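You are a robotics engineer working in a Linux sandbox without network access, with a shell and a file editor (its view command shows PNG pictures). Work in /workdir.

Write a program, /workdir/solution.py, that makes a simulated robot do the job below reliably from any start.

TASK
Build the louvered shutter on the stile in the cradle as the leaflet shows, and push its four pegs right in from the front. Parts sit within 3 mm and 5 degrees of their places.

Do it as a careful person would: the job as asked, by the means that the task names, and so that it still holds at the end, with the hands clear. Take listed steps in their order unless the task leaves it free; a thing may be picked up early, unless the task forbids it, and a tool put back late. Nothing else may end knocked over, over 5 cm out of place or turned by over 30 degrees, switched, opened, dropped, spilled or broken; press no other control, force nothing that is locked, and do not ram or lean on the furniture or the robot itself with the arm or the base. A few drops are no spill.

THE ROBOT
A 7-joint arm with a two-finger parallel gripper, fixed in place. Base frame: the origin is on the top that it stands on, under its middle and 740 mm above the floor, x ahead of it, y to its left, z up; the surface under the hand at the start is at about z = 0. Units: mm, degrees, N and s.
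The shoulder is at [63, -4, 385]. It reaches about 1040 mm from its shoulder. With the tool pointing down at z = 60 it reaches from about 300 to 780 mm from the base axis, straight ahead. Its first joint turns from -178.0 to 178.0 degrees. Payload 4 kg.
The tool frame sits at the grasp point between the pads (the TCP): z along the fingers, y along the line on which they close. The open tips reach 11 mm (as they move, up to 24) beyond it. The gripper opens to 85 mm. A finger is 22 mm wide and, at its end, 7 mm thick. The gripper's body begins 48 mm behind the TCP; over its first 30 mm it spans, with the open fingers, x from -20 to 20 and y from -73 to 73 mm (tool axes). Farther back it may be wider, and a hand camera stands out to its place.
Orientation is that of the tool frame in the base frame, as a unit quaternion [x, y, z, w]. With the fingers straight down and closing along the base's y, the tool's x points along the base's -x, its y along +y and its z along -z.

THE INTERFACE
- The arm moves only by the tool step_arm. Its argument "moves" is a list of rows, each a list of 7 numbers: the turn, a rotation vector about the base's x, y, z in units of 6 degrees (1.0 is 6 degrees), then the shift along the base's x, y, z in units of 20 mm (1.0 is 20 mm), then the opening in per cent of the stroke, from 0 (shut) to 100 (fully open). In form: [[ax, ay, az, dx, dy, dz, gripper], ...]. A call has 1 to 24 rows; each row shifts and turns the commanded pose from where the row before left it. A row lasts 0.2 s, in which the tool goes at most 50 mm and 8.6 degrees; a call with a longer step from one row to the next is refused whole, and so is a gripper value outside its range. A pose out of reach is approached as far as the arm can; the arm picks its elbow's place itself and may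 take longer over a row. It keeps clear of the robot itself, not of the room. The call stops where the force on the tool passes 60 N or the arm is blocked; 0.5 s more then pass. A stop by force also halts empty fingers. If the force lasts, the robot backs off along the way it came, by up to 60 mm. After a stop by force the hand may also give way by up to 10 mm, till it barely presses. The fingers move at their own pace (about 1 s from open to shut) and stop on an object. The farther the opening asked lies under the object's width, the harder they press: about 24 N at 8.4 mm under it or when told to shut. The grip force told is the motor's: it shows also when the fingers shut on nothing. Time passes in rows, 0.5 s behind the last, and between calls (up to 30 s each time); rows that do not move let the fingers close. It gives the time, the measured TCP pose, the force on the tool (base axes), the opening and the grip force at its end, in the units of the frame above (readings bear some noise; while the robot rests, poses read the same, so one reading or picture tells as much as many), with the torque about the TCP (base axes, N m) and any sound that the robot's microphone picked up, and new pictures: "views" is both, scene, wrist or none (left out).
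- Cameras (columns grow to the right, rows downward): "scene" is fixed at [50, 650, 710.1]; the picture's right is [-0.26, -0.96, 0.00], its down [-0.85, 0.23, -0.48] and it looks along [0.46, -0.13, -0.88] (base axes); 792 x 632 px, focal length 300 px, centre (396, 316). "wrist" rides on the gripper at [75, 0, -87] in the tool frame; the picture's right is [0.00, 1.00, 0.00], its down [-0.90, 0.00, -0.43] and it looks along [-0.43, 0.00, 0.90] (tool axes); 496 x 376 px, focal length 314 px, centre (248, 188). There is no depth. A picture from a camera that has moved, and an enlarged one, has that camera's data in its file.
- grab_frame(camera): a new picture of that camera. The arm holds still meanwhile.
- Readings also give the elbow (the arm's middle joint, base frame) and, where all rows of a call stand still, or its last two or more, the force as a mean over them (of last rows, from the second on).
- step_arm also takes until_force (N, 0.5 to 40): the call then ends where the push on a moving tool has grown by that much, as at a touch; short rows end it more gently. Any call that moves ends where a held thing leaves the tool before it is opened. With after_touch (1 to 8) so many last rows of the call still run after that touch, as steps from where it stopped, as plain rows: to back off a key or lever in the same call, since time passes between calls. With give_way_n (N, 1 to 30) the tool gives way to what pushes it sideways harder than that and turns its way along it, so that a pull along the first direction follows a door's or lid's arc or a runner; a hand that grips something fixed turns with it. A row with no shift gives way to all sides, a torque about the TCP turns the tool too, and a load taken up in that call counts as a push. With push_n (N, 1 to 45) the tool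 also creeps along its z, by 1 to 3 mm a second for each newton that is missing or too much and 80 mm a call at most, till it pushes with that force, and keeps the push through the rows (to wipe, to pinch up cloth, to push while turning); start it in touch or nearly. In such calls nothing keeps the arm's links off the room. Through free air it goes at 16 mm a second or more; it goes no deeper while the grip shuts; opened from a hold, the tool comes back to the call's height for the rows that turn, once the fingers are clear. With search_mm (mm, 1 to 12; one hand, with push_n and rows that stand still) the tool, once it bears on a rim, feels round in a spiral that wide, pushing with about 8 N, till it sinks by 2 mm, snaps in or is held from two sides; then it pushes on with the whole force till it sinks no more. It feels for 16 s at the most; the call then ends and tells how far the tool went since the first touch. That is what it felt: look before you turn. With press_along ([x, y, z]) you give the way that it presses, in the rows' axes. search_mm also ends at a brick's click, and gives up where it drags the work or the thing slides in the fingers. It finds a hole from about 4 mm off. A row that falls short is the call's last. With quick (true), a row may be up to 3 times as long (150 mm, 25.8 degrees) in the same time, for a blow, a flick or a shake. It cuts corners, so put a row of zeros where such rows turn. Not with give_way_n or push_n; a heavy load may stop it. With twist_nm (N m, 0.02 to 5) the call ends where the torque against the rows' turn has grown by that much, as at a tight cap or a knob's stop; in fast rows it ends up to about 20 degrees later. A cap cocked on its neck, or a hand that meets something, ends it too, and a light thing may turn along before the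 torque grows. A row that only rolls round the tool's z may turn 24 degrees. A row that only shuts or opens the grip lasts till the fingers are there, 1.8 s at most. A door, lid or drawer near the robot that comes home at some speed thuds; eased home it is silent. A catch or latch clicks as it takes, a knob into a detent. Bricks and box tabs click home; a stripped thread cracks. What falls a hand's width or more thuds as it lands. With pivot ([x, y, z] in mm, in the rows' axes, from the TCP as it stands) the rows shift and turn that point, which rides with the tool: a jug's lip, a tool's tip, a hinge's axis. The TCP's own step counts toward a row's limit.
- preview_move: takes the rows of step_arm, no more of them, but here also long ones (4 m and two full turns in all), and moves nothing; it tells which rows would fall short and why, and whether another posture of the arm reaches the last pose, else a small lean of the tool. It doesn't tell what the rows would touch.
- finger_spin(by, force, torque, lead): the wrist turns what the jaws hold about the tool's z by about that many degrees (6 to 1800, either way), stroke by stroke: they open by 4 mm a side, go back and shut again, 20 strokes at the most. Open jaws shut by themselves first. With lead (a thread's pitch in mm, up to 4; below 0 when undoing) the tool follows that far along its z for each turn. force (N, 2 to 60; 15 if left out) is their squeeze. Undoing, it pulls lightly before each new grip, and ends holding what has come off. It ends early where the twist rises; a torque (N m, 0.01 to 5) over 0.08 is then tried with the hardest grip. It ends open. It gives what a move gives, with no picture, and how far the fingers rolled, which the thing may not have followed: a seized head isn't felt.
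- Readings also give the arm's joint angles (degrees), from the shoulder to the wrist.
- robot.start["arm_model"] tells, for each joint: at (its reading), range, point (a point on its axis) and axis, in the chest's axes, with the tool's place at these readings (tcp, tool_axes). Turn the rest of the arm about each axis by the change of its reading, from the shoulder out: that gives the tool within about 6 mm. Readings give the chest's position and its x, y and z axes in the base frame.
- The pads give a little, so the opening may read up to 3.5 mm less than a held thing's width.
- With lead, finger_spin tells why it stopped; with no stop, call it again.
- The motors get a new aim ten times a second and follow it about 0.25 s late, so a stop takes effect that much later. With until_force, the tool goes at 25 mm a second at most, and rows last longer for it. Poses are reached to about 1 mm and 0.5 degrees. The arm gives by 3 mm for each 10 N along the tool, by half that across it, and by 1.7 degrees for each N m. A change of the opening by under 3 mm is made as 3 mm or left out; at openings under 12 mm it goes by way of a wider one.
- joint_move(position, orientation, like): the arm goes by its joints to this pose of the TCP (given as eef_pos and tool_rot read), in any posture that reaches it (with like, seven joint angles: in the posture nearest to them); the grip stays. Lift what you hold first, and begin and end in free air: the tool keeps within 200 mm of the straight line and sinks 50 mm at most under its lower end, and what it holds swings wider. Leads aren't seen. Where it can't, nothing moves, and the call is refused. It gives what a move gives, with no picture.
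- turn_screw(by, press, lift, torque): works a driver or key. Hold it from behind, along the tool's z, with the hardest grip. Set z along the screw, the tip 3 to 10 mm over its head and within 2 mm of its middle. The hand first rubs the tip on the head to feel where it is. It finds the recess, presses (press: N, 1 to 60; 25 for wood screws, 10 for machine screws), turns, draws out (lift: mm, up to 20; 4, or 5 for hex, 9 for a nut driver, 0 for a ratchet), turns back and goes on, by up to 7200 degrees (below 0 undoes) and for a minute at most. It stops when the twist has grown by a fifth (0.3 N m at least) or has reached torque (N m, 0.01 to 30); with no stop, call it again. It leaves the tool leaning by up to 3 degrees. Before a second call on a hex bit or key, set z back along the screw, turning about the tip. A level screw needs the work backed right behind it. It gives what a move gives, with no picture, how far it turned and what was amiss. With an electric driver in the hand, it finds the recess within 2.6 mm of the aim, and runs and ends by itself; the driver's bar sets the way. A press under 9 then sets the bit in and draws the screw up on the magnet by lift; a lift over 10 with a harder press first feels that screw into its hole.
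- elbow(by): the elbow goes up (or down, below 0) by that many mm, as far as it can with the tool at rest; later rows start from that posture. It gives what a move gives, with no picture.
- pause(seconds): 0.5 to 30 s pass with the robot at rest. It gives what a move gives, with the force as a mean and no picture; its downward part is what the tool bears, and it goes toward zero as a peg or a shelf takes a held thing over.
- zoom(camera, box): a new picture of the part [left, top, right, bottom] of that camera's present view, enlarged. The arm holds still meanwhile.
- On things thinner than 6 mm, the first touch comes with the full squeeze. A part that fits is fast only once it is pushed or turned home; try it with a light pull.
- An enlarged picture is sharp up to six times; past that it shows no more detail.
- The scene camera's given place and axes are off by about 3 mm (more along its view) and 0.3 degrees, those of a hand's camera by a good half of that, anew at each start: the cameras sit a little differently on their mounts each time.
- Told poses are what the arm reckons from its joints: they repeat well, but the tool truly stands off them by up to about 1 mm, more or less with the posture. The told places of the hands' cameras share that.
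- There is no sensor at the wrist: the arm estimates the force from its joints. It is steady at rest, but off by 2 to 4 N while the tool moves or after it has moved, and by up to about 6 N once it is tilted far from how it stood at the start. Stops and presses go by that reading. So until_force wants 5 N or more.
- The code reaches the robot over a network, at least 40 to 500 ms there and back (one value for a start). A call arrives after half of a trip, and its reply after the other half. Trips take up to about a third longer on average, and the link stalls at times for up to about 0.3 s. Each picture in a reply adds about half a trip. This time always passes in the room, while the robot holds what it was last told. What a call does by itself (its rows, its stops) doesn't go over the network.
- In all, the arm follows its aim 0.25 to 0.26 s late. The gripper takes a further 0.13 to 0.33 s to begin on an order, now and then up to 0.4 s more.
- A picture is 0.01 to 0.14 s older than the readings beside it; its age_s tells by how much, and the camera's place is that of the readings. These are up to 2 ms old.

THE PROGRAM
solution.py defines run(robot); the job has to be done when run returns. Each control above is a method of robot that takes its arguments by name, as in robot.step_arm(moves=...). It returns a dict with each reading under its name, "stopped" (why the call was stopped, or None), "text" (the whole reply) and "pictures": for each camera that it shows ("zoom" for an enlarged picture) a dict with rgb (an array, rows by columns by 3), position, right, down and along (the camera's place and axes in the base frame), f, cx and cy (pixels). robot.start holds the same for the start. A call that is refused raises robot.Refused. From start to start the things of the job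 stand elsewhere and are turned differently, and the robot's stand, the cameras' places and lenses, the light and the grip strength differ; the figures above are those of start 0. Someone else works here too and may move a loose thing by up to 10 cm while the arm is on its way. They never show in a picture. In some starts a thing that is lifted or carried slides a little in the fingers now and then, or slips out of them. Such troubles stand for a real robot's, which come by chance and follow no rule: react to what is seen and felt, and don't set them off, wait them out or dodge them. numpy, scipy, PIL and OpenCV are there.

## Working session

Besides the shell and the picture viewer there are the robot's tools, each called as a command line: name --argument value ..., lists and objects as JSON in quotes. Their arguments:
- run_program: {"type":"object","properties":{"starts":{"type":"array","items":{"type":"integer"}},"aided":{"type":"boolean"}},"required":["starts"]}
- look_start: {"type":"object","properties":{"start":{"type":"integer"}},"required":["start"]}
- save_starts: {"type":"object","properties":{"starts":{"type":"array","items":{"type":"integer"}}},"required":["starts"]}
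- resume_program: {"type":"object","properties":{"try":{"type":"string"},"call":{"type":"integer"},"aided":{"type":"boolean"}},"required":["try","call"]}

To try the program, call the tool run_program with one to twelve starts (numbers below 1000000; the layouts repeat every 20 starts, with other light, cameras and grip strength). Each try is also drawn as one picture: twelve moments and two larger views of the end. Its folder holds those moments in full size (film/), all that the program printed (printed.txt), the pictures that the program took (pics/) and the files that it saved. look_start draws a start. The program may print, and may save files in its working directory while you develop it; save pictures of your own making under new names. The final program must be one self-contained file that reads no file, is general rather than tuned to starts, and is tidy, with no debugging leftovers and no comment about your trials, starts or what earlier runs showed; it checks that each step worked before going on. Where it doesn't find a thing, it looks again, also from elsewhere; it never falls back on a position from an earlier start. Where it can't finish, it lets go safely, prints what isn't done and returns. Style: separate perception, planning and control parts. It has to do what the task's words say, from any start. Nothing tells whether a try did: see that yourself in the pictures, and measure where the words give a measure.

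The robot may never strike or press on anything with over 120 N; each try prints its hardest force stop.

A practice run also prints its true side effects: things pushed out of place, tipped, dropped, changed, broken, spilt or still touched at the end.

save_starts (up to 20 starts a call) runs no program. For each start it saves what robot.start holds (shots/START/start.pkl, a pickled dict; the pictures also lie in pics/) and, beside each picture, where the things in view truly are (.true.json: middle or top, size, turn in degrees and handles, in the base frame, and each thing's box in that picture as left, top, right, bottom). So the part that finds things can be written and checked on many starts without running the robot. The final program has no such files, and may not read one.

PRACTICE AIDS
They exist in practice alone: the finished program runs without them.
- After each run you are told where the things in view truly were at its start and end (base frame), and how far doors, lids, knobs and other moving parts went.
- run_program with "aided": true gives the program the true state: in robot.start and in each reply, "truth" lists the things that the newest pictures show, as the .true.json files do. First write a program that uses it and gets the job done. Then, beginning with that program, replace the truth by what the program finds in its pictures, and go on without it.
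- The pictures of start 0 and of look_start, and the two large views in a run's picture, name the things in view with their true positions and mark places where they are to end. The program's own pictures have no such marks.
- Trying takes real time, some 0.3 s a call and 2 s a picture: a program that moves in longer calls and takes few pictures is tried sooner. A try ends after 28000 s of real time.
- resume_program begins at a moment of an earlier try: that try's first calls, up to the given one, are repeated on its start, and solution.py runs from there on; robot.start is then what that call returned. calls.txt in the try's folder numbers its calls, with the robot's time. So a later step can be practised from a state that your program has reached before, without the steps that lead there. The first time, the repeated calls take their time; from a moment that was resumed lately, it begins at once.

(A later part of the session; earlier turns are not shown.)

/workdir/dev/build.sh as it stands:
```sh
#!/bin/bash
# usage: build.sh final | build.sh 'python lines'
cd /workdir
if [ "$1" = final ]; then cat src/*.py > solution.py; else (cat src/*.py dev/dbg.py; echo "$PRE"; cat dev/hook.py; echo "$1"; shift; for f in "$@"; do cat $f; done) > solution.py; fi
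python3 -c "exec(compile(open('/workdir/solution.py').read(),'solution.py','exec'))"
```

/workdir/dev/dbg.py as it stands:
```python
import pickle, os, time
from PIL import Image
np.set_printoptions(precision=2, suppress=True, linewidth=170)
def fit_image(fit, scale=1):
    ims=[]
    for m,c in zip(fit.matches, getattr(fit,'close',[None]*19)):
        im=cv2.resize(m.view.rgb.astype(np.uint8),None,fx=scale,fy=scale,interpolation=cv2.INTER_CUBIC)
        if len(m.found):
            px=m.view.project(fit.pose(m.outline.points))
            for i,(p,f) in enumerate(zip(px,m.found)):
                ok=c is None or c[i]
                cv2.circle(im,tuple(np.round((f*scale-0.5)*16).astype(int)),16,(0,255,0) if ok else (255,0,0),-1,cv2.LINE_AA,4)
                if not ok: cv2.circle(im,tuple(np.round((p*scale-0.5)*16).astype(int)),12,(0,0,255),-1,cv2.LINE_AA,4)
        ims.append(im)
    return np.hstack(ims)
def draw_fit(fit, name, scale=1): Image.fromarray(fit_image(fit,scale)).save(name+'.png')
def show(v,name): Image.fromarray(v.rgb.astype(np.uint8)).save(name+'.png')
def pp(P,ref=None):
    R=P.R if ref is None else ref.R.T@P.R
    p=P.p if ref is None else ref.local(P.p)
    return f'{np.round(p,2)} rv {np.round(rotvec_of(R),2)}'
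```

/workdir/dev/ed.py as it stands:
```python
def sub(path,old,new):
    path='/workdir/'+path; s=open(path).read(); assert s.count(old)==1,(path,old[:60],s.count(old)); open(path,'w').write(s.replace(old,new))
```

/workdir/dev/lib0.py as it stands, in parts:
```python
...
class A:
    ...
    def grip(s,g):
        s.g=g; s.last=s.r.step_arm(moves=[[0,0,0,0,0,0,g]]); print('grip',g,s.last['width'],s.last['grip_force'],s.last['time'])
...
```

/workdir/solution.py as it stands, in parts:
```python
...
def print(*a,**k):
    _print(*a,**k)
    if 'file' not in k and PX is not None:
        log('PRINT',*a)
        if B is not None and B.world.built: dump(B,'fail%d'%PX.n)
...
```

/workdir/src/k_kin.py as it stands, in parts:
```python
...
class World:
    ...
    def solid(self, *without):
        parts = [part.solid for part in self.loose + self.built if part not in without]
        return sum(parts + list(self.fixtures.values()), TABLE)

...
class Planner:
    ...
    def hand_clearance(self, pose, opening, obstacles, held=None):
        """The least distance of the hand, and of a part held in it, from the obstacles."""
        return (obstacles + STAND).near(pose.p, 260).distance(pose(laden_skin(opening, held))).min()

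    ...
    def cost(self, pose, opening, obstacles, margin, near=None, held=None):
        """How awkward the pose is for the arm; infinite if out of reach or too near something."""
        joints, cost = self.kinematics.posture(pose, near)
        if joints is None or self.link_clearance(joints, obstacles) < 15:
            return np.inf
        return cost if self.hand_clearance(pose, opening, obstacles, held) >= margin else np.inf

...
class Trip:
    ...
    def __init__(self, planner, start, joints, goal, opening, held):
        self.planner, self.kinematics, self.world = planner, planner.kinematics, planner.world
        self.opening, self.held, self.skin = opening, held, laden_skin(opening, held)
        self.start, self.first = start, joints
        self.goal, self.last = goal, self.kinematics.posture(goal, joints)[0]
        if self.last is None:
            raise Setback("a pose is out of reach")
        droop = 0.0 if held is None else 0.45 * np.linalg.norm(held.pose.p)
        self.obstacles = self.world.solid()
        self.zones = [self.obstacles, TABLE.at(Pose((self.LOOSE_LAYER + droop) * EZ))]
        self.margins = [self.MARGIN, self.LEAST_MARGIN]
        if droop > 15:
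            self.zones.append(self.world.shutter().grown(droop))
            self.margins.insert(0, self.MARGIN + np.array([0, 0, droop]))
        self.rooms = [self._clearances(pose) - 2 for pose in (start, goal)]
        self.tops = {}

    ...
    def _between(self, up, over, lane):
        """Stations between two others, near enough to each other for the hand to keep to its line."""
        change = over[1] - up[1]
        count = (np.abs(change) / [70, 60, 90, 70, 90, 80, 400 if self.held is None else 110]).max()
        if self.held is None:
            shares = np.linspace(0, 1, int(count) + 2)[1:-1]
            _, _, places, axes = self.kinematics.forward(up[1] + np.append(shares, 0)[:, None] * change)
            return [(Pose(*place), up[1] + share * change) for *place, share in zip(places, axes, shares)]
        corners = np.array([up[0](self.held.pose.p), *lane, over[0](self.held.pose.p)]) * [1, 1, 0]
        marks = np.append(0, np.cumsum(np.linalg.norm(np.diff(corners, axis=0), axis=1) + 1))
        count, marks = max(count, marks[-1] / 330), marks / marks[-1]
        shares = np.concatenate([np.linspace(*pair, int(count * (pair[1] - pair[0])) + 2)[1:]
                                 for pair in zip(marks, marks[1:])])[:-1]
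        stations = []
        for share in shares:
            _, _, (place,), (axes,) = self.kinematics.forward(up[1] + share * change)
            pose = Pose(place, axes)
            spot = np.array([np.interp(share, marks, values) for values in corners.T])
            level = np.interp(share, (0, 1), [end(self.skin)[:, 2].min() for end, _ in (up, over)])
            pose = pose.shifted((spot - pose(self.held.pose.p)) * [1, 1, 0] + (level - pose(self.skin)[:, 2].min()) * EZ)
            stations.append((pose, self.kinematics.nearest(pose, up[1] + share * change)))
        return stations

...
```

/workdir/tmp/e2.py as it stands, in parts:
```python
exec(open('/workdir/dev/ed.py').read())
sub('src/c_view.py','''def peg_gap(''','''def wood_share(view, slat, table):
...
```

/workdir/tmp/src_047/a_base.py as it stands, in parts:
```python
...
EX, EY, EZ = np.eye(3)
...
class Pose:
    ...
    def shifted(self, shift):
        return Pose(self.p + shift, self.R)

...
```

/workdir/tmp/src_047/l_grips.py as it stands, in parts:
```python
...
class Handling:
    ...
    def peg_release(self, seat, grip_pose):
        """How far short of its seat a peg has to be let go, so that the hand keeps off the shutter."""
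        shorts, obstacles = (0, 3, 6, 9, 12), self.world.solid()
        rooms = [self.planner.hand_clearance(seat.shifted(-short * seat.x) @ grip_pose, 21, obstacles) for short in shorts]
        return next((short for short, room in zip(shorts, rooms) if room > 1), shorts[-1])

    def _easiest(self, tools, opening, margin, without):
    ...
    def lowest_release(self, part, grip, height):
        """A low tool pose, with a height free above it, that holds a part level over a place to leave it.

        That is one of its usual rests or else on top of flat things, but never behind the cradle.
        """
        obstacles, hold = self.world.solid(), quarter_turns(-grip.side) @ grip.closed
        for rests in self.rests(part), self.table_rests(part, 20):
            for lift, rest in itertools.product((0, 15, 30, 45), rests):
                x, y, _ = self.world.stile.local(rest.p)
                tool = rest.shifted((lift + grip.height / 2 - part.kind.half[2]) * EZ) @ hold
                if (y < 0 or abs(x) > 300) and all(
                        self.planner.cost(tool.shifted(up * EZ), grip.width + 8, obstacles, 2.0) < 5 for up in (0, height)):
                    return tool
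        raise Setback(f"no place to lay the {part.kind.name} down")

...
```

```bash
cd /workdir; cat src/r_job.py
```

```text
# =============================================================================
# The job
# =============================================================================


class Builder:
    """The steps of the leaflet."""

    def __init__(self, robot):
        self.world = World()
        planner = Planner(Kinematics(robot.start), self.world)
        self.arm, self.handling = Arm(robot, planner), Handling(planner)
        self.lookout = Lookout(self.arm)
        self.porter = Porter(self.arm, self.handling, self.lookout)

    def sight(self, part, spot, radius):
        """Sees the held part and a built one round a spot in one picture; returns the built one's pose."""
        arm, held = self.arm, self.arm.carried
        ends = held.kind.solid.corners().reshape(-1, 3)
        ends[:, 0] = np.maximum(ends[:, 0], -11)
        around = np.array([[1, 0, 0.8], [-1, 0, -0.8]]) @ self.world.stile.R.T
        view = arm.view(np.vstack([held.pose(ends), spot + radius * around]))
        return self.locate(part, view)

    def locate(self, part, view):
        """Finds the held part and a built one in a view; returns the built one's pose."""
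        arm = self.arm
        if not self.porter.check_hold(view):
            raise Setback(f"the {arm.held.kind.name} has shifted in the fingers")
        fit = fit_placed([view], part, self.world.solid(part) + arm.carried.solid)
        return fit.pose if fit.support > 0.4 else part.pose

    def stand_in_stile(self, aim_for, depth, shoves=()):
        """Brings the held part over its hole from the front and lowers it by the hole's depth.

        `aim_for` gives the part's final pose for a pose of the lower stile. The part first tips about
        its foot by each of the `shoves`, which makes the slats next to it lean out of the way.
        """
        arm, stile = self.arm, self.world.stile
        arm.travel(self.handling.waiting_place(arm.holding_at(aim_for(stile).shifted((depth + 20) * EZ))))
        if not self.porter.check_hold(arm.view()) or angle_between(arm.held.pose.x, arm.grip.closed.inverse().x) > 10:
            raise Setback(f"the {arm.held.kind.name} has shifted in the fingers")
        for _ in range(3):
            seat = aim_for(stile)
            arm.move(arm.holding_at(seat.shifted((depth + 10) * EZ - 22 * stile.y)))
            seat = aim_for(self.sight(self.world.built[0], stile([stile.local(seat.p)[0], 0, 18]), 30))
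            above = arm.holding_at(seat.shifted((depth + 10) * EZ))
            tipped = [above.turned(shove * seat.y, stile([stile.local(seat.p)[0], 0, 28])) for shove in shoves]
            arm.move(above, *tipped, above, above.shifted(-6 * EZ), step=8, spin=2)
            arm.move(arm.steered(arm.holding_at(seat.shifted((depth + 2) * EZ))))
            arm.feel(arm.steered(arm.holding_at(seat.shifted(-0.3 * EZ))), step=3)
            if arm.carried.pose.p[2] < seat.p[2] + min(4, depth - 4):
                return
            arm.move(arm.holding_at(seat.shifted((depth + 10) * EZ)))
        raise Setback(f"the {arm.held.kind.name} does not go in")

    def let_go(self, seat):
        """Leaves the held part in its seat, backs away, and looks whether it has stayed there."""
        arm = self.arm
        part = Part(arm.release(RELEASE_SLACK).kind, seat)
        self.world.built.append(part)
        arm.move(arm.aim.shifted(-12 * arm.aim.z), arm.aim.shifted(-45 * arm.aim.z), step=12)
        if part.kind is not PEG and not self.lookout.confirms(part):
            self.world.lose(part)
            raise Setback(f"the {part.kind.name} did not stay in its place")

    def fetch_for(self, kind, grips, seats, stops):
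        """Fetches a part in a grip that suits one of the seats, and returns that seat's index."""
        self.porter.fetch(kind, self.handling.usable(grips, seats, stops))
        return np.argmin([self.handling.seat_cost(self.arm.holding_at(seat), kind.width + 6, stops) for seat in seats])

    def set_rail(self, mortise):
        seats = rail_seats(self.world.stile, mortise)
        side = self.fetch_for(RAIL, RAIL_GRIPS, seats, lambda tool: [tool.shifted(40 * EZ)])
        self.stand_in_stile(lambda stile: rail_seats(stile, mortise)[side], 27)
        self.let_go(seats[side])

    def set_slat(self, slot):
        arm, seat = self.arm, slat_seat(self.world.stile, slot)
        self.porter.fetch(SLAT, [self.handling.slat_grip(slot)])

        def aim_for(stile):
            return self.handling.slat_release(stile, slot, arm.held.pose.inverse())[1]

        depth = SLOT_DEPTH - (aim_for(self.world.stile).p[2] - seat.p[2])
        shoves = [7.0 * side for side in (-1, 1) if self.world.slat_in(slot + side) and arm.grip is not SLAT_GRIPS[0]]
        self.stand_in_stile(aim_for, depth, shoves)
        self.let_go(seat)

    def secure_slats(self):
        """Looks whether all slats still stand, and puts back any that has come out."""
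        for _ in range(3):
            for slat in self.lookout.fallen_slats():
                self.world.lose(slat)
            slots = [slot for slot in range(SLAT.count) if not self.world.slat_in(slot)]
            if not slots:
                return
            for slot in slots:
                self.set_slat(slot)
        raise Setback("the slats do not stay in their slots")

    def sight_rails(self, seat):
        """Takes the held upper stile past both rails; returns its seat as the hand camera sees it."""
        arm, stile, shifts = self.arm, self.world.stile, []
        for rail, tool in zip(self.world.built_of(RAIL), self.handling.rail_sightings(arm.holding_at(seat))):
            arm.move(tool, step=45) if shifts else arm.travel(tool)
            shifts.append((self.locate(rail, arm.view()).p - rail.pose.p) * [1, 1, 0])
        twist = np.degrees((shifts[1] - shifts[0]) @ stile.y / np.ptp(MORTISE_X))
        return seat.shifted(np.mean(shifts, axis=0)).turned(twist * EZ)

    def comb(self, seat, side, beyond):
        """Sweeps the slats' tops from one side to upright and beyond, with the flank of the held upper stile."""
        arm, stile = self.arm, self.world.stile
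        away = side * stile.R @ heading(SLOT_ANGLE + 90)
        touch = arm.holding_at(seat.shifted(4.5 * EZ + side * COMB_OFFSET * stile.y + self.handling.comb_slide()))
        beside = touch.shifted(13 * away)
        arm.move(arm.aim.shifted((beside.p[2] + 36 - arm.aim.p[2]) * EZ), beside.shifted(36 * EZ), beside)
        arm.move(arm.steered(touch.shifted(-beyond * away)), step=1.2)
        arm.move(beside, beside.shifted(36 * EZ), step=12)

    def lower_stile(self, seat, height):
        """Lowers the held upper stile from a height toward its seat; returns how far above that it stops."""
        arm = self.arm
        above = arm.holding_at(seat.shifted(height * EZ))
        arm.move(arm.aim.shifted(max(0, above.p[2] - arm.aim.p[2]) * EZ), above.shifted(2 * EZ), step=12)
        arm.move(arm.steered(above))
        arm.feel(arm.steered(arm.holding_at(seat.shifted(-2 * EZ))), step=3)
        return arm.carried.pose.p[2] - seat.p[2]

    def fit_stile_on(self, seat):
        """Feels along for the tenons, then across for the slats; returns how far the held stile stays above its seat."""
        arm, stile = self.arm, self.world.stile
        for shift in (0, 3, -3, 6, -6, 9, -9):
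            left = self.lower_stile(seat.shifted(shift * stile.x), 32)
            if left < 20:
                arm.held.pose = arm.held.pose.shifted(-shift * stile.x @ arm.pose.R)
                break
        for shift in (1.5, -1.5):
            if 4.5 < left < 20:
                left = self.lower_stile(seat.shifted(shift * stile.R @ heading(SLOT_ANGLE + 90)), 16)
        if left > 4.5:
            arm.move(arm.holding_at(seat.shifted(40 * EZ)), step=6)
        return left

    def set_upper_stile(self):
        if self.arm.held is None or self.arm.held.kind is SLAT:
            self.secure_slats()
        seats = stile_seats(self.world.stile)
        seat = seats[self.fetch_for(UPPER_STILE, STILE_GRIPS, seats, self.handling.rail_sightings)]
        for side in (-1, 1):
            seen = self.sight_rails(seat)
            self.comb(seen, side, 7.5)
            self.comb(seen, -side, 0.0)
            left = self.fit_stile_on(seen)
            if left <= 4.5:
                return self.let_go(seats[0])
            if left > 20:
                break
        raise Setback("the upper stile does not go on")

    def slide_peg_in(self, stile, mortise):
        """Slides the held peg into a hole of a stile, as far as it goes with a light push.

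        The shutter's top sways back under that push, which lifts the upper holes a little.
        """
        arm, seat = self.arm, peg_seat(stile, mortise)
        rise, least = (1.5, -9.0) if stile.kind is UPPER_STILE else (0.0, -6.0)
        for attempt, offset in enumerate(([0, 0, 0], [0, 0, 0.8], [0, 0.8, 0], [0, -0.8, 0], [0, 0, -0.8])):
            standoff = arm.holding_at(seat.shifted(-52 * seat.x))
            arm.move(standoff) if attempt else arm.travel(standoff)
            seen = self.sight(stile, seat(PEG.half[0] * EX), 25)
            seat = peg_seat(Part(stile.kind, seen), mortise)
            aim = seat @ Pose(offset)
            arm.move(arm.holding_at(aim.shifted(-35 * seat.x)), step=8)
            home = arm.steered(arm.holding_at(aim))
            short = self.handling.peg_release(seat, arm.held.pose.inverse())
            arm.move(home.shifted(-31 * seat.x + 0.3 * rise * EZ))
            arm.feel(home.shifted(-17 * seat.x + rise * EZ), step=2.5, force=14)
            arm.feel(home.shifted(-short * seat.x + 0.5 * rise * EZ), step=2.5, force=14)
            if seat.local(arm.carried.pose.p)[0] > min(least, -short - 2):
                return seat
            arm.move(home.shifted(-35 * seat.x), step=8)
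        raise Setback("the peg does not go in")

    def poke_peg(self, seat):
        """Pushes a lower peg with the shut fingertips; returns how far it still stands out."""
        arm = self.arm
        touch = self.handling.poke(seat)
        arm.travel(touch.shifted(-20 * seat.x), 0)
        arm.move(arm.aim)
        stands_out = arm.feel(arm.steered(touch.shifted(8 * seat.x)), step=3, force=14) - 8
        arm.move(touch.shifted(-20 * seat.x))
        return stands_out

    def pinch_peg(self, stile, mortise):
        """Pinches an upper peg and its stile together; returns how far the peg still stands out."""
        arm = self.arm
        tool = self.handling.pinch(stile, mortise)
        arm.travel(tool.shifted(45 * EZ), arm.STROKE)
        if arm.feel(tool) > 3:
            raise Setback("something is in the way of the fingers at the peg")
        width = arm.set_opening(0)
        arm.set_opening(arm.STROKE)
        arm.move(tool.shifted(45 * EZ))
        return width - UPPER_STILE.width - PEG_HEAD

    def set_peg(self, kind, mortise):
        """Puts a peg in a hole of the lower or the upper stile, unless there is one, and pushes it right in."""
        world, stile = self.world, self.world.built_of(kind)[0]
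        if world.peg_in(stile, mortise) is None:
            seat = peg_seat(stile, mortise)
            self.fetch_for(PEG, PEG_GRIPS, [seat.shifted(-9 * seat.x)], lambda tool: [tool.shifted(-44 * seat.x)])
            self.let_go(self.slide_peg_in(stile, mortise))
        peg = world.peg_in(stile, mortise)
        for _ in range(3):
            stands_out = self.pinch_peg(stile, mortise) if kind is UPPER_STILE else self.poke_peg(peg.pose)
            if stands_out < -5:
                world.lose(peg)
                raise Setback("the peg is not in its hole")
            if stands_out < 1.8:
                return
        raise Setback(f"the peg stands out by {stands_out:.0f} mm")

    def secure_pegs(self):
        """Looks at all pegs, since work on one can shake another loose, and pushes in any that stands out."""
        for _ in range(3):
            holes = [(kind, mortise) for kind, mortise in PEG_HOLES
                     if self.lookout.measure_peg(self.world.built_of(kind)[0], mortise) > 2.0]
            if not holes:
                return
            for hole in holes:
                self.set_peg(*hole)
        raise Setback("a peg still seems to stand out")

    def steps(self):
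        """The job as a list of named steps."""
        return ([("finding the parts", self.lookout.first_survey)]
                + [(f"rail {i + 1}", functools.partial(self.set_rail, i)) for i in range(2)]
                + [(f"slat {i + 1}", functools.partial(self.set_slat, i)) for i in range(10)]
                + [("upper stile", self.set_upper_stile)]
                + [(f"peg {i + 1}", functools.partial(self.set_peg, *hole)) for i, hole in enumerate(PEG_HOLES)]
                + [("checking the pegs", self.secure_pegs)])

    def recover(self):
        """Gets the hand clear and looks at the table anew."""
        arm = self.arm
        if arm.aim.p[2] < 270:
            arm.move(arm.aim.shifted(50 * EZ))
        else:
            arm.unwind()
        if arm.held and self.lookout.missing():
            self.porter.put_aside()
        if arm.held is None:
            self.lookout.survey()

    def attempt(self, name, step):
        """Tries a step, again after each setback. False if it doesn't work in the end."""
        self.lookout.searched.clear()
        for attempt in range(10):
            try:
                if attempt and self.world.built:
                    self.recover()
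                step()
                return True
            except Setback as setback:
                print(f"{name}: {setback}")
        return False

    def withdraw(self):
        """Lays down whatever the hand still holds, and takes the hand well clear."""
        arm = self.arm
        try:
            if arm.held is not None:
                self.porter.put_aside()
        except Setback as setback:
            print(f"letting go: {setback}")
        if not (self.world.built and self.lookout.overview([(0, -100)])):
            arm.move(arm.aim.shifted(60 * EZ))


def run(robot):
    builder = Builder(robot)
    steps = builder.steps()
    while steps and builder.attempt(*steps[0]):
        steps.pop(0)
    builder.withdraw()
    print("Not done: " + ", ".join(name for name, _ in steps) if steps else "The shutter is built and pegged.")
```

```bash
cd /workdir; grep -h -B1 jump tmp/dry_[ab].txt; dev/build.sh final; awk 'length>120{print FILENAME":"FNR": "length}' src/*.py; python3 - <<'E'
import ast,re
s=open('/workdir/solution.py').read()
t=ast.parse(s)
names=set()
for n in ast.walk(t):
    if isinstance(n,(ast.FunctionDef,ast.ClassDef)): names.add(n.name)
    if isinstance(n,ast.Assign):
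        for x in n.targets:
            for y in ast.walk(x):
                if isinstance(y,ast.Name): names.add(y.id)
                if isinstance(y,ast.Attribute): names.add(y.attr)
    if isinstance(n,(ast.Import,ast.ImportFrom)):
        for a in n.names: names.add(a.asname or a.name)
for n in sorted(names):
    if len(re.findall(r'\b'+re.escape(n)+r'\b',s))<2: print('unused',n)
E
python3 -m pyflakes solution.py 2>&1 | head
```

```text
 = peg 1
  ! jump [100.  29.  30. 117. 138. -11.  25.] [ 97.  34.  27. 119.  95.  -7.  67.]
  ! jump [ 78.  37.   0. 120. 129.  10.  37.] [ 78.  32.   0. 119.  89.   8.  78.]
src/k_kin.py:325: 121
src/l_grips.py:235: 123
src/l_grips.py:308: 124
src/r_job.py:131: 121
unused __call__
unused __matmul__
python3.13: No module named pyflakes
```

```bash
cd /workdir; cat src/a_base.py src/b_parts.py
```

```text
"""Builds a louvered shutter on the cradled stile and pins it with four pegs.

Lengths are in mm and angles in degrees, in the robot's base frame unless a
name says otherwise. The file has four parts: geometry, perception, planning
and control; the job itself comes last.
"""
import copy
import functools
import itertools
import re

import cv2
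import numpy as np
from scipy.optimize import least_squares
from scipy.spatial import ConvexHull
from scipy.spatial.transform import Rotation

# =============================================================================
# Geometry
# =============================================================================

EX, EY, EZ = np.eye(3)


def unit(vector):
    vector = np.asarray(vector, float)
    return vector / np.linalg.norm(vector, axis=-1, keepdims=True)


def sin(angle):
    return np.sin(np.radians(angle))


def cos(angle):
    return np.cos(np.radians(angle))


def heading(angle):
    """The level unit vector at this bearing."""
    return np.array([cos(angle), sin(angle), 0.0])


def bearing(vector):
    return float(np.degrees(np.arctan2(vector[1], vector[0])))


def angle_between(first, second):
    return float(np.degrees(np.arccos(np.clip(unit(first) @ unit(second), -1, 1))))


def turn(rotvec):
    """The rotation matrix of a rotation vector."""
    return Rotation.from_rotvec(np.asarray(rotvec, float), degrees=True).as_matrix()


def rotvec_of(matrix):
    return Rotation.from_matrix(matrix).as_rotvec(degrees=True)


def axes_from(z_axis, y_hint):
    """Right-handed axes, as columns, with this z and a y nearest to the hint."""
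    z_axis = unit(z_axis)
    y_axis = unit(y_hint - z_axis * (z_axis @ y_hint))
    return np.column_stack([np.cross(y_axis, z_axis), y_axis, z_axis])


class Pose:
    """A place and its axes. `a @ b` chains poses; `a(points)` maps points."""

    def __init__(self, position=(0, 0, 0), axes=None):
        self.p = np.array(position, float)
        self.R = np.eye(3) if axes is None else np.array(axes, float)

    x = property(lambda self: self.R[:, 0])
    y = property(lambda self: self.R[:, 1])
    z = property(lambda self: self.R[:, 2])

    def __call__(self, points):
        return np.asarray(points, float) @ self.R.T + self.p

    def __matmul__(self, other):
        return Pose(self(other.p), self.R @ other.R)

    def inverse(self):
        return Pose(-self.p @ self.R, self.R.T)

    def local(self, points):
        return (np.asarray(points, float) - self.p) @ self.R

    def shifted(self, shift):
        return Pose(self.p + shift, self.R)

    def turned(self, rotvec, about=None):
        """This pose turned about a point, by default its own origin."""
        about = self.p if about is None else about
        rotation = turn(rotvec)
        return Pose(about + rotation @ (self.p - about), rotation @ self.R)

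    def nudged(self, change):
        """This pose after a shift and a turn (six numbers) in its own axes."""
        return self @ Pose(change[:3], turn(change[3:]))

    def reversed(self):
        """This pose after a half turn about its own z."""
        return Pose(self.p, self.R * [-1, -1, 1])

    def toward(self, other, share):
        return Pose(self.p + share * (other.p - self.p),
                    turn(share * rotvec_of(other.R @ self.R.T)) @ self.R)


class Solid:
    """A union of boxes, each with its middle, half sizes and axes."""

    def __init__(self, centres=(), halves=(), axes=()):
        self.centres, self.halves = np.reshape(centres, (-1, 3)), np.reshape(halves, (-1, 3))
        self.axes = np.reshape(axes, (-1, 3, 3))

    @staticmethod
    def box(xs, ys, zs):
        spans = np.array([xs, ys, zs], float)
        return Solid(spans.mean(axis=1), np.ptp(spans, axis=1) / 2, np.eye(3))

    def __add__(self, other):
        return Solid(np.vstack([self.centres, other.centres]), np.vstack([self.halves, other.halves]),
                     np.concatenate([self.axes, other.axes]))

    def at(self, pose):
        return Solid(pose(self.centres), self.halves, pose.R @ self.axes)

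    def grown(self, margin):
        return Solid(self.centres, self.halves + margin, self.axes)

    def near(self, point, radius):
        keep = self._distances(point[None])[:, 0] < radius
        return Solid(self.centres[keep], self.halves[keep], self.axes[keep])

    def _local(self, points):
        return (points[None] - self.centres[:, None]) @ self.axes

    def _distances(self, points):
        beyond = np.abs(self._local(points)) - self.halves[:, None]
        outside = np.maximum(beyond, 0)
        return np.sqrt(np.einsum("ijk,ijk->ij", outside, outside)) + np.minimum(beyond.max(axis=2), 0)

    def distance(self, points):
        """How far each point lies outside the solid; below zero if inside."""
        return self._distances(points).min(axis=0, initial=1e3)

    def _free_share(self, starts, ends):
        """The share of each straight way that lies before the solid."""
        start = self._local(starts)
        run = self._local(ends) - start
        run[np.abs(run) < 1e-9] = 1e-9
        first, second = (-self.halves[:, None] - start) / run, (self.halves[:, None] - start) / run
        enters, leaves = np.minimum(first, second).max(axis=2), np.maximum(first, second).min(axis=2)
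        return np.where((enters < leaves) & (leaves > 0), enters, 1.0).min(axis=0, initial=1.0)

    def hides(self, eye, points):
        """Whether the solid stands between the eye and each point."""
        return self._free_share(eye[None], points) < 1

    def top_under(self, points, ceiling):
        """The height of the solid's top, or of the table, at each point's place."""
        ground = points * [1, 1, 0]
        return ceiling * (1 - self._free_share(ground + ceiling * EZ, ground))

    def corners(self):
        signs = np.array(list(itertools.product((-1, 1), repeat=3)))
        return self.centres[:, None] + (signs * self.halves[:, None]) @ self.axes.transpose(0, 2, 1)

    def skin(self, spacing):
        """Points all over the surface."""
        clouds = []
        for centre, half, axes in zip(self.centres, self.halves, self.axes):
            ticks = [np.linspace(-1, 1, int(np.ceil(2 * h / spacing)) + 1) for h in half]
            grid = np.stack(np.meshgrid(*ticks), axis=-1).reshape(-1, 3)
            clouds.append(centre + (grid[np.abs(grid).max(axis=1) == 1] * half) @ axes.T)
        return np.vstack(clouds)


class Outline:
    """Sample points along the edges of a part that can show in a picture, in its own frame.

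    Each point has its edge's direction, the way out of the part, and the normals of the
    two faces that meet there. It shows where the first face is seen and the second is not.
    """

    def __init__(self, rows=()):
        self.rows = np.reshape(rows, (-1, 16))
        self.points, self.along, self.outward, self.seen, self.unseen = np.split(self.rows[:, :15], 5, axis=1)
        self.rim = self.rows[:, 15] > 0

    def __add__(self, other):
        return Outline(np.vstack([self.rows, other.rows]))

    def where(self, keep):
        return Outline(self.rows[keep])

    @staticmethod
    def edge(start, end, outward, seen, unseen, rim=False):
        length = np.linalg.norm(end - start)
        along = (end - start) / length
        steps = np.linspace(1.0, length - 1.0, int(np.clip(length / 1.5, 3, 12 + length / 5)))
        return Outline([[*(start + step * along), *along, *outward, *seen, *unseen, rim] for step in steps])

    @staticmethod
    def bar(*sections, bevel=0.0):
        """The silhouette of a convex bar along x, from sections (x, half width, half height)."""
        corners = np.array([[x, y * (width - a), z * (height - b)] for x, width, height in sections
                            for y in (-1, 1) for z in (-1, 1) for a, b in {(bevel, 0), (0, bevel)}], float)
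        hull, outline = ConvexHull(corners), Outline()
        for face, neighbours in enumerate(hull.neighbors):
            for other in neighbours:
                seen, unseen = hull.equations[[face, other], :3]
                start, end = corners[np.intersect1d(hull.simplices[face], hull.simplices[other])]
                if seen @ unseen < 0.999 and np.linalg.norm(end - start) > 3:
                    outline += Outline.edge(start, end, unit(seen + unseen), seen, unseen)
        return outline

    @staticmethod
    def hole(centre, half_a, half_b):
        """The rim of a rectangular hole in a face whose normal is half_a x half_b."""
        normal, outline = unit(np.cross(half_a, half_b)), Outline()
        for out, side in ((half_a, half_b), (-half_a, half_b), (half_b, half_a), (-half_b, half_a)):
            outline += Outline.edge(centre + out - side, centre + out + side, unit(-out), normal, -normal, True)
        return outline


# -----------------------------------------------------------------------------
# The hand, in the tool frame, and the robot's stand, in the base frame.

def tip_reach(opening):
    """How far the fingertips reach beyond the TCP; they move on arcs."""
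    return np.sqrt(57.15 ** 2 - (opening / 2 - 5.5) ** 2) - 32.65


def strut(start, end, half_x, half_y):
    """A box that runs between two (y, z) points of the tool's middle plane."""
    start, end = np.array([0, *start], float), np.array([0, *end], float)
    axes = axes_from(end - start, np.cross(end - start, EX))
    return Solid((start + end) / 2, [half_x, half_y, np.linalg.norm(end - start) / 2], axes)


def finger_solids(opening):
    """The two fingers' ends, and their links."""
    gap, tip = opening / 2, tip_reach(opening)
    end = Solid.box((-11, 11), (gap, gap + 7), (tip - 37.5, tip))
    end += Solid.box((-7.5, 7.5), (gap + 6, gap + 13.5), (tip - 40, tip - 5))
    links = strut((gap + 8, tip - 9), (gap + 26, tip - 52), 7.5, 5)
    links += Solid.box((-14, 14), (gap, gap + 31), (tip - 60, tip - 41))
    links += strut((gap + 25, tip - 54), (53 + opening / 6, -84), 17, 7)
    links += strut((gap + 7, tip - 47), (13, -75), 19, 6)
    opposite = Pose(axes=turn(180 * EZ))
    return end + end.at(opposite), links + links.at(opposite)


PALM = (Solid.box((-20, 20), (-60, 60), (-95, -70)) + Solid.box((-20, 20), (-25, 25), (-70, -48))
        + Solid.box((-38, 38), (-22, 22), (-170, -88)) + Solid.box((-25, 25), (-42, 42), (-170, -80))
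        + Solid.box((-57, -30), (-18, 18), (-125, -83)) + Solid.box((30, 78), (-46, 46), (-172, -135)))
LENS = Pose([75.0, 0.0, -87.0], turn(-25.5 * EY))
HAND_CAMERA = Solid.box((-13, 13), (-13, 13), (-26, 1)).at(LENS)
STAND = (Solid.box((-90, 120), (-130, 190), (78, 100)) + Solid.box((-100, 100), (-100, 100), (0, 80))
         + Solid.box((12, 108), (-48, 48), (100, 440)) + Solid.box((-85, -25), (110, 190), (100, 900)))
UNDER_STAND = Solid.box((-90, 120), (-130, 190), (0, 100))  # Its plate juts out over the table.


def hand_solid(opening):
    return sum(finger_solids(opening), Solid())


@functools.lru_cache(maxsize=None)
def hand_skin(opening):
    ends, links = finger_solids(opening)
    return np.vstack([ends.skin(5.0), links.skin(10.0), (PALM + HAND_CAMERA).skin(20.0)])


# -----------------------------------------------------------------------------
# The parts. Each has its origin in its middle (a peg: in the middle of its head),
# x along it (a peg: toward its tip), and z up as it lies on the table.

SLOT_X, SLOT_ANGLE, SLOT_DEPTH = (np.arange(10) - 4.5) * 29.0, 35.0, 12.0
MORTISE_X, PEG_HOLE_DEPTH, PEG_HEAD = np.array([-172.0, 172.0]), 17.0, 18.0


class Pattern:
    """How a thing is told from above, on a map with cells of some size at one of some levels.

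    `face` and `around` are rectangles (x0, x1, y0, y1) that do and don't have its colour.
    """

    def __init__(self, colour, levels, face, around, cell=3.0, reversible=True):
        self.colour, self.levels, self.face, self.around = colour, levels, face, around
        self.cell, self.reversible = cell, reversible


class Kind:
    """A kind of part: how many there are, its shape and its look.

    After any of the quarter turns about its length that are `alike`, it is the same as before.
    """

    def __init__(self, name, count, alike, solid, outline, pattern):
        self.name, self.count, self.alike = name, count, alike
        self.solid, self.outline, self.pattern = solid, outline, pattern
        self.half = solid.halves[0]
        self.width = 2 * self.half[1]
        self.skin = solid.skin(8.0)
        self.length = np.ptp(self.skin[:, 0])
        self.underside = self.skin[self.skin[:, 2] < 0]


def quarter_turns(count):
    return Pose(axes=turn(90 * count * EX))


def centred(half_x, half_y, half_z):
    return Solid.box((-half_x, half_x), (-half_y, half_y), (-half_z, half_z))


def margins(x0, x1, half_y, gap=2.0, width=5.0):
    """Four strips round a rectangle."""
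    return [(x0, x1, half_y + gap, half_y + gap + width), (x0, x1, -half_y - gap - width, -half_y - gap),
            (x0 - gap - width, x0 - gap, -half_y, half_y), (x1 + gap, x1 + gap + width, -half_y, half_y)]


def stile_outline(up):
    """A stile with its slots facing up (1) or down (-1)."""
    outline = Outline.bar((-195, 15, 18), (195, 15, 18), bevel=0.8)
    if up > 0:
        outline = outline.where(outline.points[:, 2] > 5)
    for x in MORTISE_X:
        for side in (-1, 1):
            centre = np.array([x, 15 * side, up * (18 - PEG_HOLE_DEPTH)])
            outline += Outline.hole(centre, 3.45 * side * EZ, 3.45 * EX)
    return outline


def slotted_face(up):
    outline = Outline()
    for x in SLOT_X:
        outline += Outline.hole(np.array([x, 0, 18 * up]), 16.35 * heading(SLOT_ANGLE),
                                3.3 * up * heading(SLOT_ANGLE + 90))
    for x in MORTISE_X:
        outline += Outline.hole(np.array([x, 0, 18 * up]), 14.35 * EX, 5.3 * up * EY)
    return outline


def slot_patches():
    """Small squares that lie within the slots and mortises."""
    spots = [x * EX + step * heading(SLOT_ANGLE) for x in SLOT_X for step in np.linspace(-13, 13, 7)]
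    spots += [(x + step) * EX for x in MORTISE_X for step in np.linspace(-11, 11, 12)]
    return [(x - 1.8, x + 1.8, y - 1.8, y + 1.8) for x, y, _ in spots]


def rail_outline():
    outline = Outline.bar((-62, 22.5, 15), (62, 22.5, 15), bevel=0.8)
    outline += Outline.bar((-89, 12.5, 3.5), (-87.5, 14, 5), (87.5, 14, 5), (89, 12.5, 3.5))
    for x in (-62 - PEG_HOLE_DEPTH, 62 + PEG_HOLE_DEPTH):
        for side in (-1, 1):
            outline += Outline.hole(np.array([x, 0, 5 * side]), 3.8 * side * EX, 3.8 * EY)
    return outline


LOWER_STILE = Kind("lower stile", 1, [0], centred(195, 15, 18), stile_outline(1) + slotted_face(1),
                   Pattern("bright", [54], [(-194, 194, -14, 14)], slot_patches()))
UPPER_STILE = Kind("upper stile", 1, [0], centred(195, 15, 18), stile_outline(-1) + slotted_face(-1),
                   Pattern("cream", [28], [(-193, 193, -12, 12), (-193, -180, -12, 12), (180, 193, -12, 12)],
                           margins(-195, 195, 15, gap=7)))
RAIL = Kind("rail", 2, [0, 2], centred(62, 22.5, 15) + centred(89, 14, 5), rail_outline(),
            Pattern("cream", [22], [(-60, 60, -20, 20), (62, 86, -12, 12), (-86, -62, -12, 12)],
                    margins(-89, 89, 22.5, gap=6)))
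SLAT = Kind("slat", 10, [0, 2], centred(73.5, 16, 3),
            Outline.bar((-73.5, 14.5, 1.5), (-72, 16, 3), (72, 16, 3), (73.5, 14.5, 1.5)),
            Pattern("yellow", [16, 5, 40], [(-72, 72, -15, 15)], margins(-73.5, 73.5, 16)))
PEG = Kind("peg", 4, [0, 1, 2, 3], centred(7, 8, 8) + Solid.box((-11, 35), (-3, 3), (-3, 3)),
           Outline.bar((-11, 3, 3), (-7, 8, 8), (7, 8, 8)) + Outline.bar((0, 3, 3), (33.5, 3, 3), (35, 1.5, 1.5)),
           Pattern("brown", [9, 27], [(-8, 6, -7, 7), (8, 34, -2.5, 2.5)],
                   margins(-11, 35, 8, gap=4) + [(13, 35, 6, 11), (13, 35, -11, -6)], 2.0, False))

TABLE = Solid.box((-2000, 2000), (-2000, 2000), (-500, 0))

# The cradle, with the two sticks that are fixed beside it, in the lower stile's frame: -y is the front.
CRADLE = sum([Solid.box((-215, 215), (-40, 40), (-36, -18)), Solid.box((-211, 211), (-16, 16), (-18, -6))]
             + [Solid.box((x - 25, x + 25), (-33, 33), (-18, 8)) for x in (-100, 100)]
             + [Solid.box((-341, 281), (y - 6.5, y + 6.5), (-36, -24)) for y in (-113, -193)], Solid())

# The leaflet on its stand, from the middle of its lower edge; it leans toward y.
LEAFLET = (Solid.box((-218, 218), (-5, 12), (0, 315)).at(Pose(axes=turn(-30 * EX)))
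           + Solid.box((-218, 218), (100, 190), (0, 180)))
LEAFLET_FOOT = Pattern("white", [0], [(-208, 208, 3, 12)],
                       [(-208, 208, -12, -3), (218, 232, 0, 8), (-232, -218, 0, 8)], reversible=False)


class Part:
    """A part of some kind at a pose. A `stray` one was dropped or moved, and may lie on others."""

    def __init__(self, kind, pose, stray=False):
        self.kind, self.pose, self.stray = kind, pose, stray

    @property
    def solid(self):
        return self.kind.solid.at(self.pose)

    @property
    def side(self):
        """The number of quarter turns about the part's length that brings its z nearest to straight up."""
        return int(np.argmax([(self.pose @ quarter_turns(count)).z[2] for count in range(4)]))

    def stances(self):
        """The poses that describe this part equally well, with the same side up."""
        return [self.pose, self.pose.reversed()] if self.kind.pattern.reversible else [self.pose]

    def lies_like(self, pose, slack):
        """Whether both ends of the part are that near to where they would be at the pose."""
        probes = np.array([[1, 1, 0], [-1, -1, 0]]) * [self.kind.length / 2, self.kind.half[1], 0]
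        return any(np.abs(stance(probes) - pose(probes)).max() < slack for stance in self.stances())


def on_table(kind, pose):
    """The pose moved up or down until the part touches the table."""
    return pose.shifted(-pose(kind.skin)[:, 2].min() * EZ)


def settled(kind, pose, ground):
    """The pose in which a part rests on the ground's solids when laid at this place and bearing."""
    level = Pose(pose.p * [1, 1, 0], turn(bearing(pose.x) * EZ))
    points = kind.underside
    inset = points - np.clip(points, -3.0, 3.0)
    lifts = ground.near(level.p, 220).top_under(level(inset), 70.0) - points[:, 2]
    planes = ConvexHull(np.vstack([np.column_stack([points[:, :2], lifts]), -100 * EZ])).equations
    planes = planes[planes[:, 2] > 0.01]
    heights = -planes[:, 3] / planes[:, 2]
    best = np.argmin(heights - 0.1 * planes[:, 2])
    return level @ Pose(heights[best] * EZ, axes_from(planes[best, :3], np.cross(planes[best, :3], EX)))
```

```bash
cd /workdir; cat > tmp/e.py <<'E'
exec(open('/workdir/dev/ed.py').read())
sub('src/k_kin.py','''            pose = pose.shifted((spot - pose(self.held.pose.p)) * [1, 1, 0] + (level - pose(self.skin)[:, 2].min()) * EZ)
''','''            rise = level - pose(self.skin)[:, 2].min()
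            pose = pose.shifted((spot - pose(self.held.pose.p)) * [1, 1, 0] + rise * EZ)
''')
sub('src/l_grips.py','''        shorts, obstacles = (0, 3, 6, 9, 12), self.world.solid()
        rooms = [self.planner.hand_clearance(seat.shifted(-short * seat.x) @ grip_pose, 21, obstacles) for short in shorts]
        return next((short for short, room in zip(shorts, rooms) if room > 1), shorts[-1])
''','''        obstacles = self.world.solid()
        for short in (0, 3, 6, 9, 12):
            if self.planner.hand_clearance(seat.shifted(-short * seat.x) @ grip_pose, 21, obstacles) > 1:
                break
        return short
''')
sub('src/l_grips.py','''                if (y < 0 or abs(x) > 300) and all(
                        self.planner.cost(tool.shifted(up * EZ), grip.width + 8, obstacles, 2.0) < 5 for up in (0, height)):
''','''                costs = (self.planner.cost(tool.shifted(up * EZ), grip.width + 8, obstacles, 2.0) for up in (0, height))
                if (y < 0 or abs(x) > 300) and all(cost < 5 for cost in costs):
''')
sub('src/r_job.py','''"""Feels along for the tenons, then across for the slats; returns how far the held stile stays above its seat."""''','''"""Feels along for the tenons, then across for the slats; returns how far the stile stays above its seat."""''')
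sub('src/r_job.py','''            except Setback as setback:
                print(f"{name}: {setback}")''','''            except (Setback, self.arm.robot.Refused) as setback:
                print(f"{name}: {setback}")''')
E
python3 tmp/e.py; awk 'length>120{print FILENAME":"FNR": "length}' src/*.py; cat dev/hook.py | head -80; dev/build.sh 'pass'
```

```text
# ---- development hooks: logging, checkpoints
import traceback
KINDS={k.name:k for k in (UPPER_STILE,RAIL,SLAT,PEG,LOWER_STILE)}
class Proxy:
    def __init__(s,r,n=0): s.r=r; s.start=r.start; s.n=n; s.t=r.start['time']; s.last=None; s.Refused=r.Refused
    def __getattr__(s,name):
        f=getattr(s.r,name)
        def g(**k):
            s.n+=1
            try: out=f(**k)
            except s.r.Refused as e: log('REFUSED',name,str(e)[:200]); raise
            if name=='joint_move' and (VERB or np.abs(np.array(out['joint angles'])-k['like']).max()>12): log('jm',np.round(k['like']),np.round(out['joint angles']))
            pass; s.t=out.get('time',s.t) or s.t; s.last=out
            if name=='elbow': log('ELBOW',k,out['joint angles'],out['eef_pos'])
            if name in('grab_frame','zoom'): s.lastpic=s.n
            if out.get('stopped'): log('STOP',out['stopped'][:150],'F',out.get('ft_force'))
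            for line in out.get('text','').split('\n'):
                if 'sound' in line.lower() or 'heard' in line.lower(): log('SOUND',line[:200])
            return out
        return g
PX=None; B=None; LOGF=None
def log(*a):
    global LOGF
    if LOGF is None: LOGF=open('log.txt','w')
    print('[%d %.0f]'%(PX.n,PX.t),*a,file=LOGF,flush=True)
def wrap(cls,name,after):
    f=getattr(cls,name) if cls else globals()[name]
    def g(*a,**k):
        r=f(*a,**k); after(r,*a,**k); return r
    setattr(cls,name,g) if cls else globals().__setitem__(name,g)
def logfit(tag):
    def after(fit,views,*a,**k):
        if len(views)>3 and tag=='lying': return
        guess={'lying':lambda:a[1],'held':lambda:a[1]@a[0].pose,'built':lambda:a[0].pose}[tag]()
        kind=a[0] if tag=='lying' else a[0].kind
        log('fit',tag,kind.name,pp(fit.pose,guess),'sup %.2f end %.2f n %d'%(fit.support,fit.end_support,fit.count))
        try: Image.fromarray(fit_image(fit)).save('f%03d_%s_%s.jpg'%(PX.n,tag,kind.name.split()[0]),quality=88)
        except Exception as e: log('draw',e)
    return after
if 'NOHOOK' not in globals():
    wrap(None,'fit_lying',logfit('lying')); wrap(None,'fit_held',logfit('held')); wrap(None,'fit_placed',logfit('built'))
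    wrap(Arm,'feel',lambda r,s,goal,*a,**k: log('feel',round(r,1),'err',(s.pose.p-goal.p).round(1),'F',s.force,'T',s.reading['wrist_torque']))
    wrap(Arm,'travel',lambda r,s,goal,*a,**k: log('travel',goal.p.round(),'err',(s.pose.p-goal.p).round(1),'q',s.joints.round().astype(int)) if np.linalg.norm(s.pose.p-goal.p)>1.5 or VERB else None)
    wrap(Arm,'set_opening',lambda r,s,o: log('opening',round(o,1),'->',r,'grip',s.reading['grip_force']))
    wrap(None,'find_stray',lambda r,views,kind,table,spot,*a: log('stray',kind.name,spot.round(),len(views),r and (pp(r.pose),r.pose.x.round(2),r.pose.z.round(2))))
    wrap(None,'right_way_round',lambda r,views,part,ob: log('flank',len(views),r.z.round(1),[(round(f.support,2),f.count) for f in (Fit(views,part.kind,r@quarter_turns(c),(1,2,2,2,1,1),obstacles=ob) for c in (0,2))]))
    wrap(Lookout,'survey',lambda r,s: log('survey',[(p.kind.name,p.pose.p.round().tolist()) for p in s.world.loose if p.stray],'missing',[k.name for k in s.missing()]))
    wrap(Lookout,'measure_peg',lambda r,s,*a: log('gap',round(r,1)))
    wrap(None,'is_in_place',lambda r,*a: r or log('NOT IN PLACE'))
    _pg=peg_gap
    def peg_gap(views,seat,stile,ob):
        S=lambda x:(x.centres,x.halves,x.axes)
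        pickle.dump(dict(views=[(v.rgb.astype(np.uint8),P2(v.camera),v.f,v.centre,v.clear.astype(np.uint8)) for v in views],kind=stile.kind.name,table=P2(seat),spot=P2(stile.pose),known=S(ob),ground=S(ob)),open('gap%d.pkl'%PX.n,'wb'))
        return _pg(views,seat,stile,ob)
    wrap(Builder,'poke_peg',lambda r,s,*a: log('poke',round(r,1)))
    wrap(Builder,'pinch_peg',lambda r,s,*a: log('pinch',round(r,1)))
    wrap(Builder,'lower_stile',lambda r,s,*a: log('lower_stile',round(r,1)))
    wrap(Handling,'drag',lambda r,s,p: log('dragplan',p.kind.name,r and (r[0].p.round(),r[0].z.round(2),np.round(r[1]))))
    wrap(Handling,'turn_over',lambda r,s,p: log('turnplan',p.kind.name,p.side,r and pp(r[1])))
    _init=Trip.__init__
    def _trip(s,planner,start,joints,goal,opening,held):
        global TRIP
        TRIP=(P2(start),joints,P2(goal),opening); _init(s,planner,start,joints,goal,opening,held)
    Trip.__init__=_trip
    def _chk(r,s,seat):
        part=s.world.built[-1]
        if part.kind is not PEG: log('check'); fit_placed([s.arm.view()],part,s.world.solid(part))
    if 'CHECK' in globals(): wrap(Builder,'let_go',_chk)
    _fs=find_stray
    def find_stray(views,kind,table,spot,known,ground):
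        S=lambda x:(x.centres,x.halves,x.axes)
        pickle.dump(dict(views=[(v.rgb.astype(np.uint8),P2(v.camera),v.f,v.centre,v.clear.astype(np.uint8)) for v in views],kind=kind.name,table=table,spot=spot,known=S(known),ground=S(ground)),open('stray%d.pkl'%PX.n,'wb'))
        return _fs(views,kind,table,spot,known,ground)
TRIP=None
VERB=False
def P2(p): return None if p is None else (p.p,p.R)
def dump(b,name):
    w,a=b.world,b.arm
    parts=lambda L:[(p.kind.name,P2(p.pose)) for p in L]
    strays=[p.stray for p in w.loose]
```

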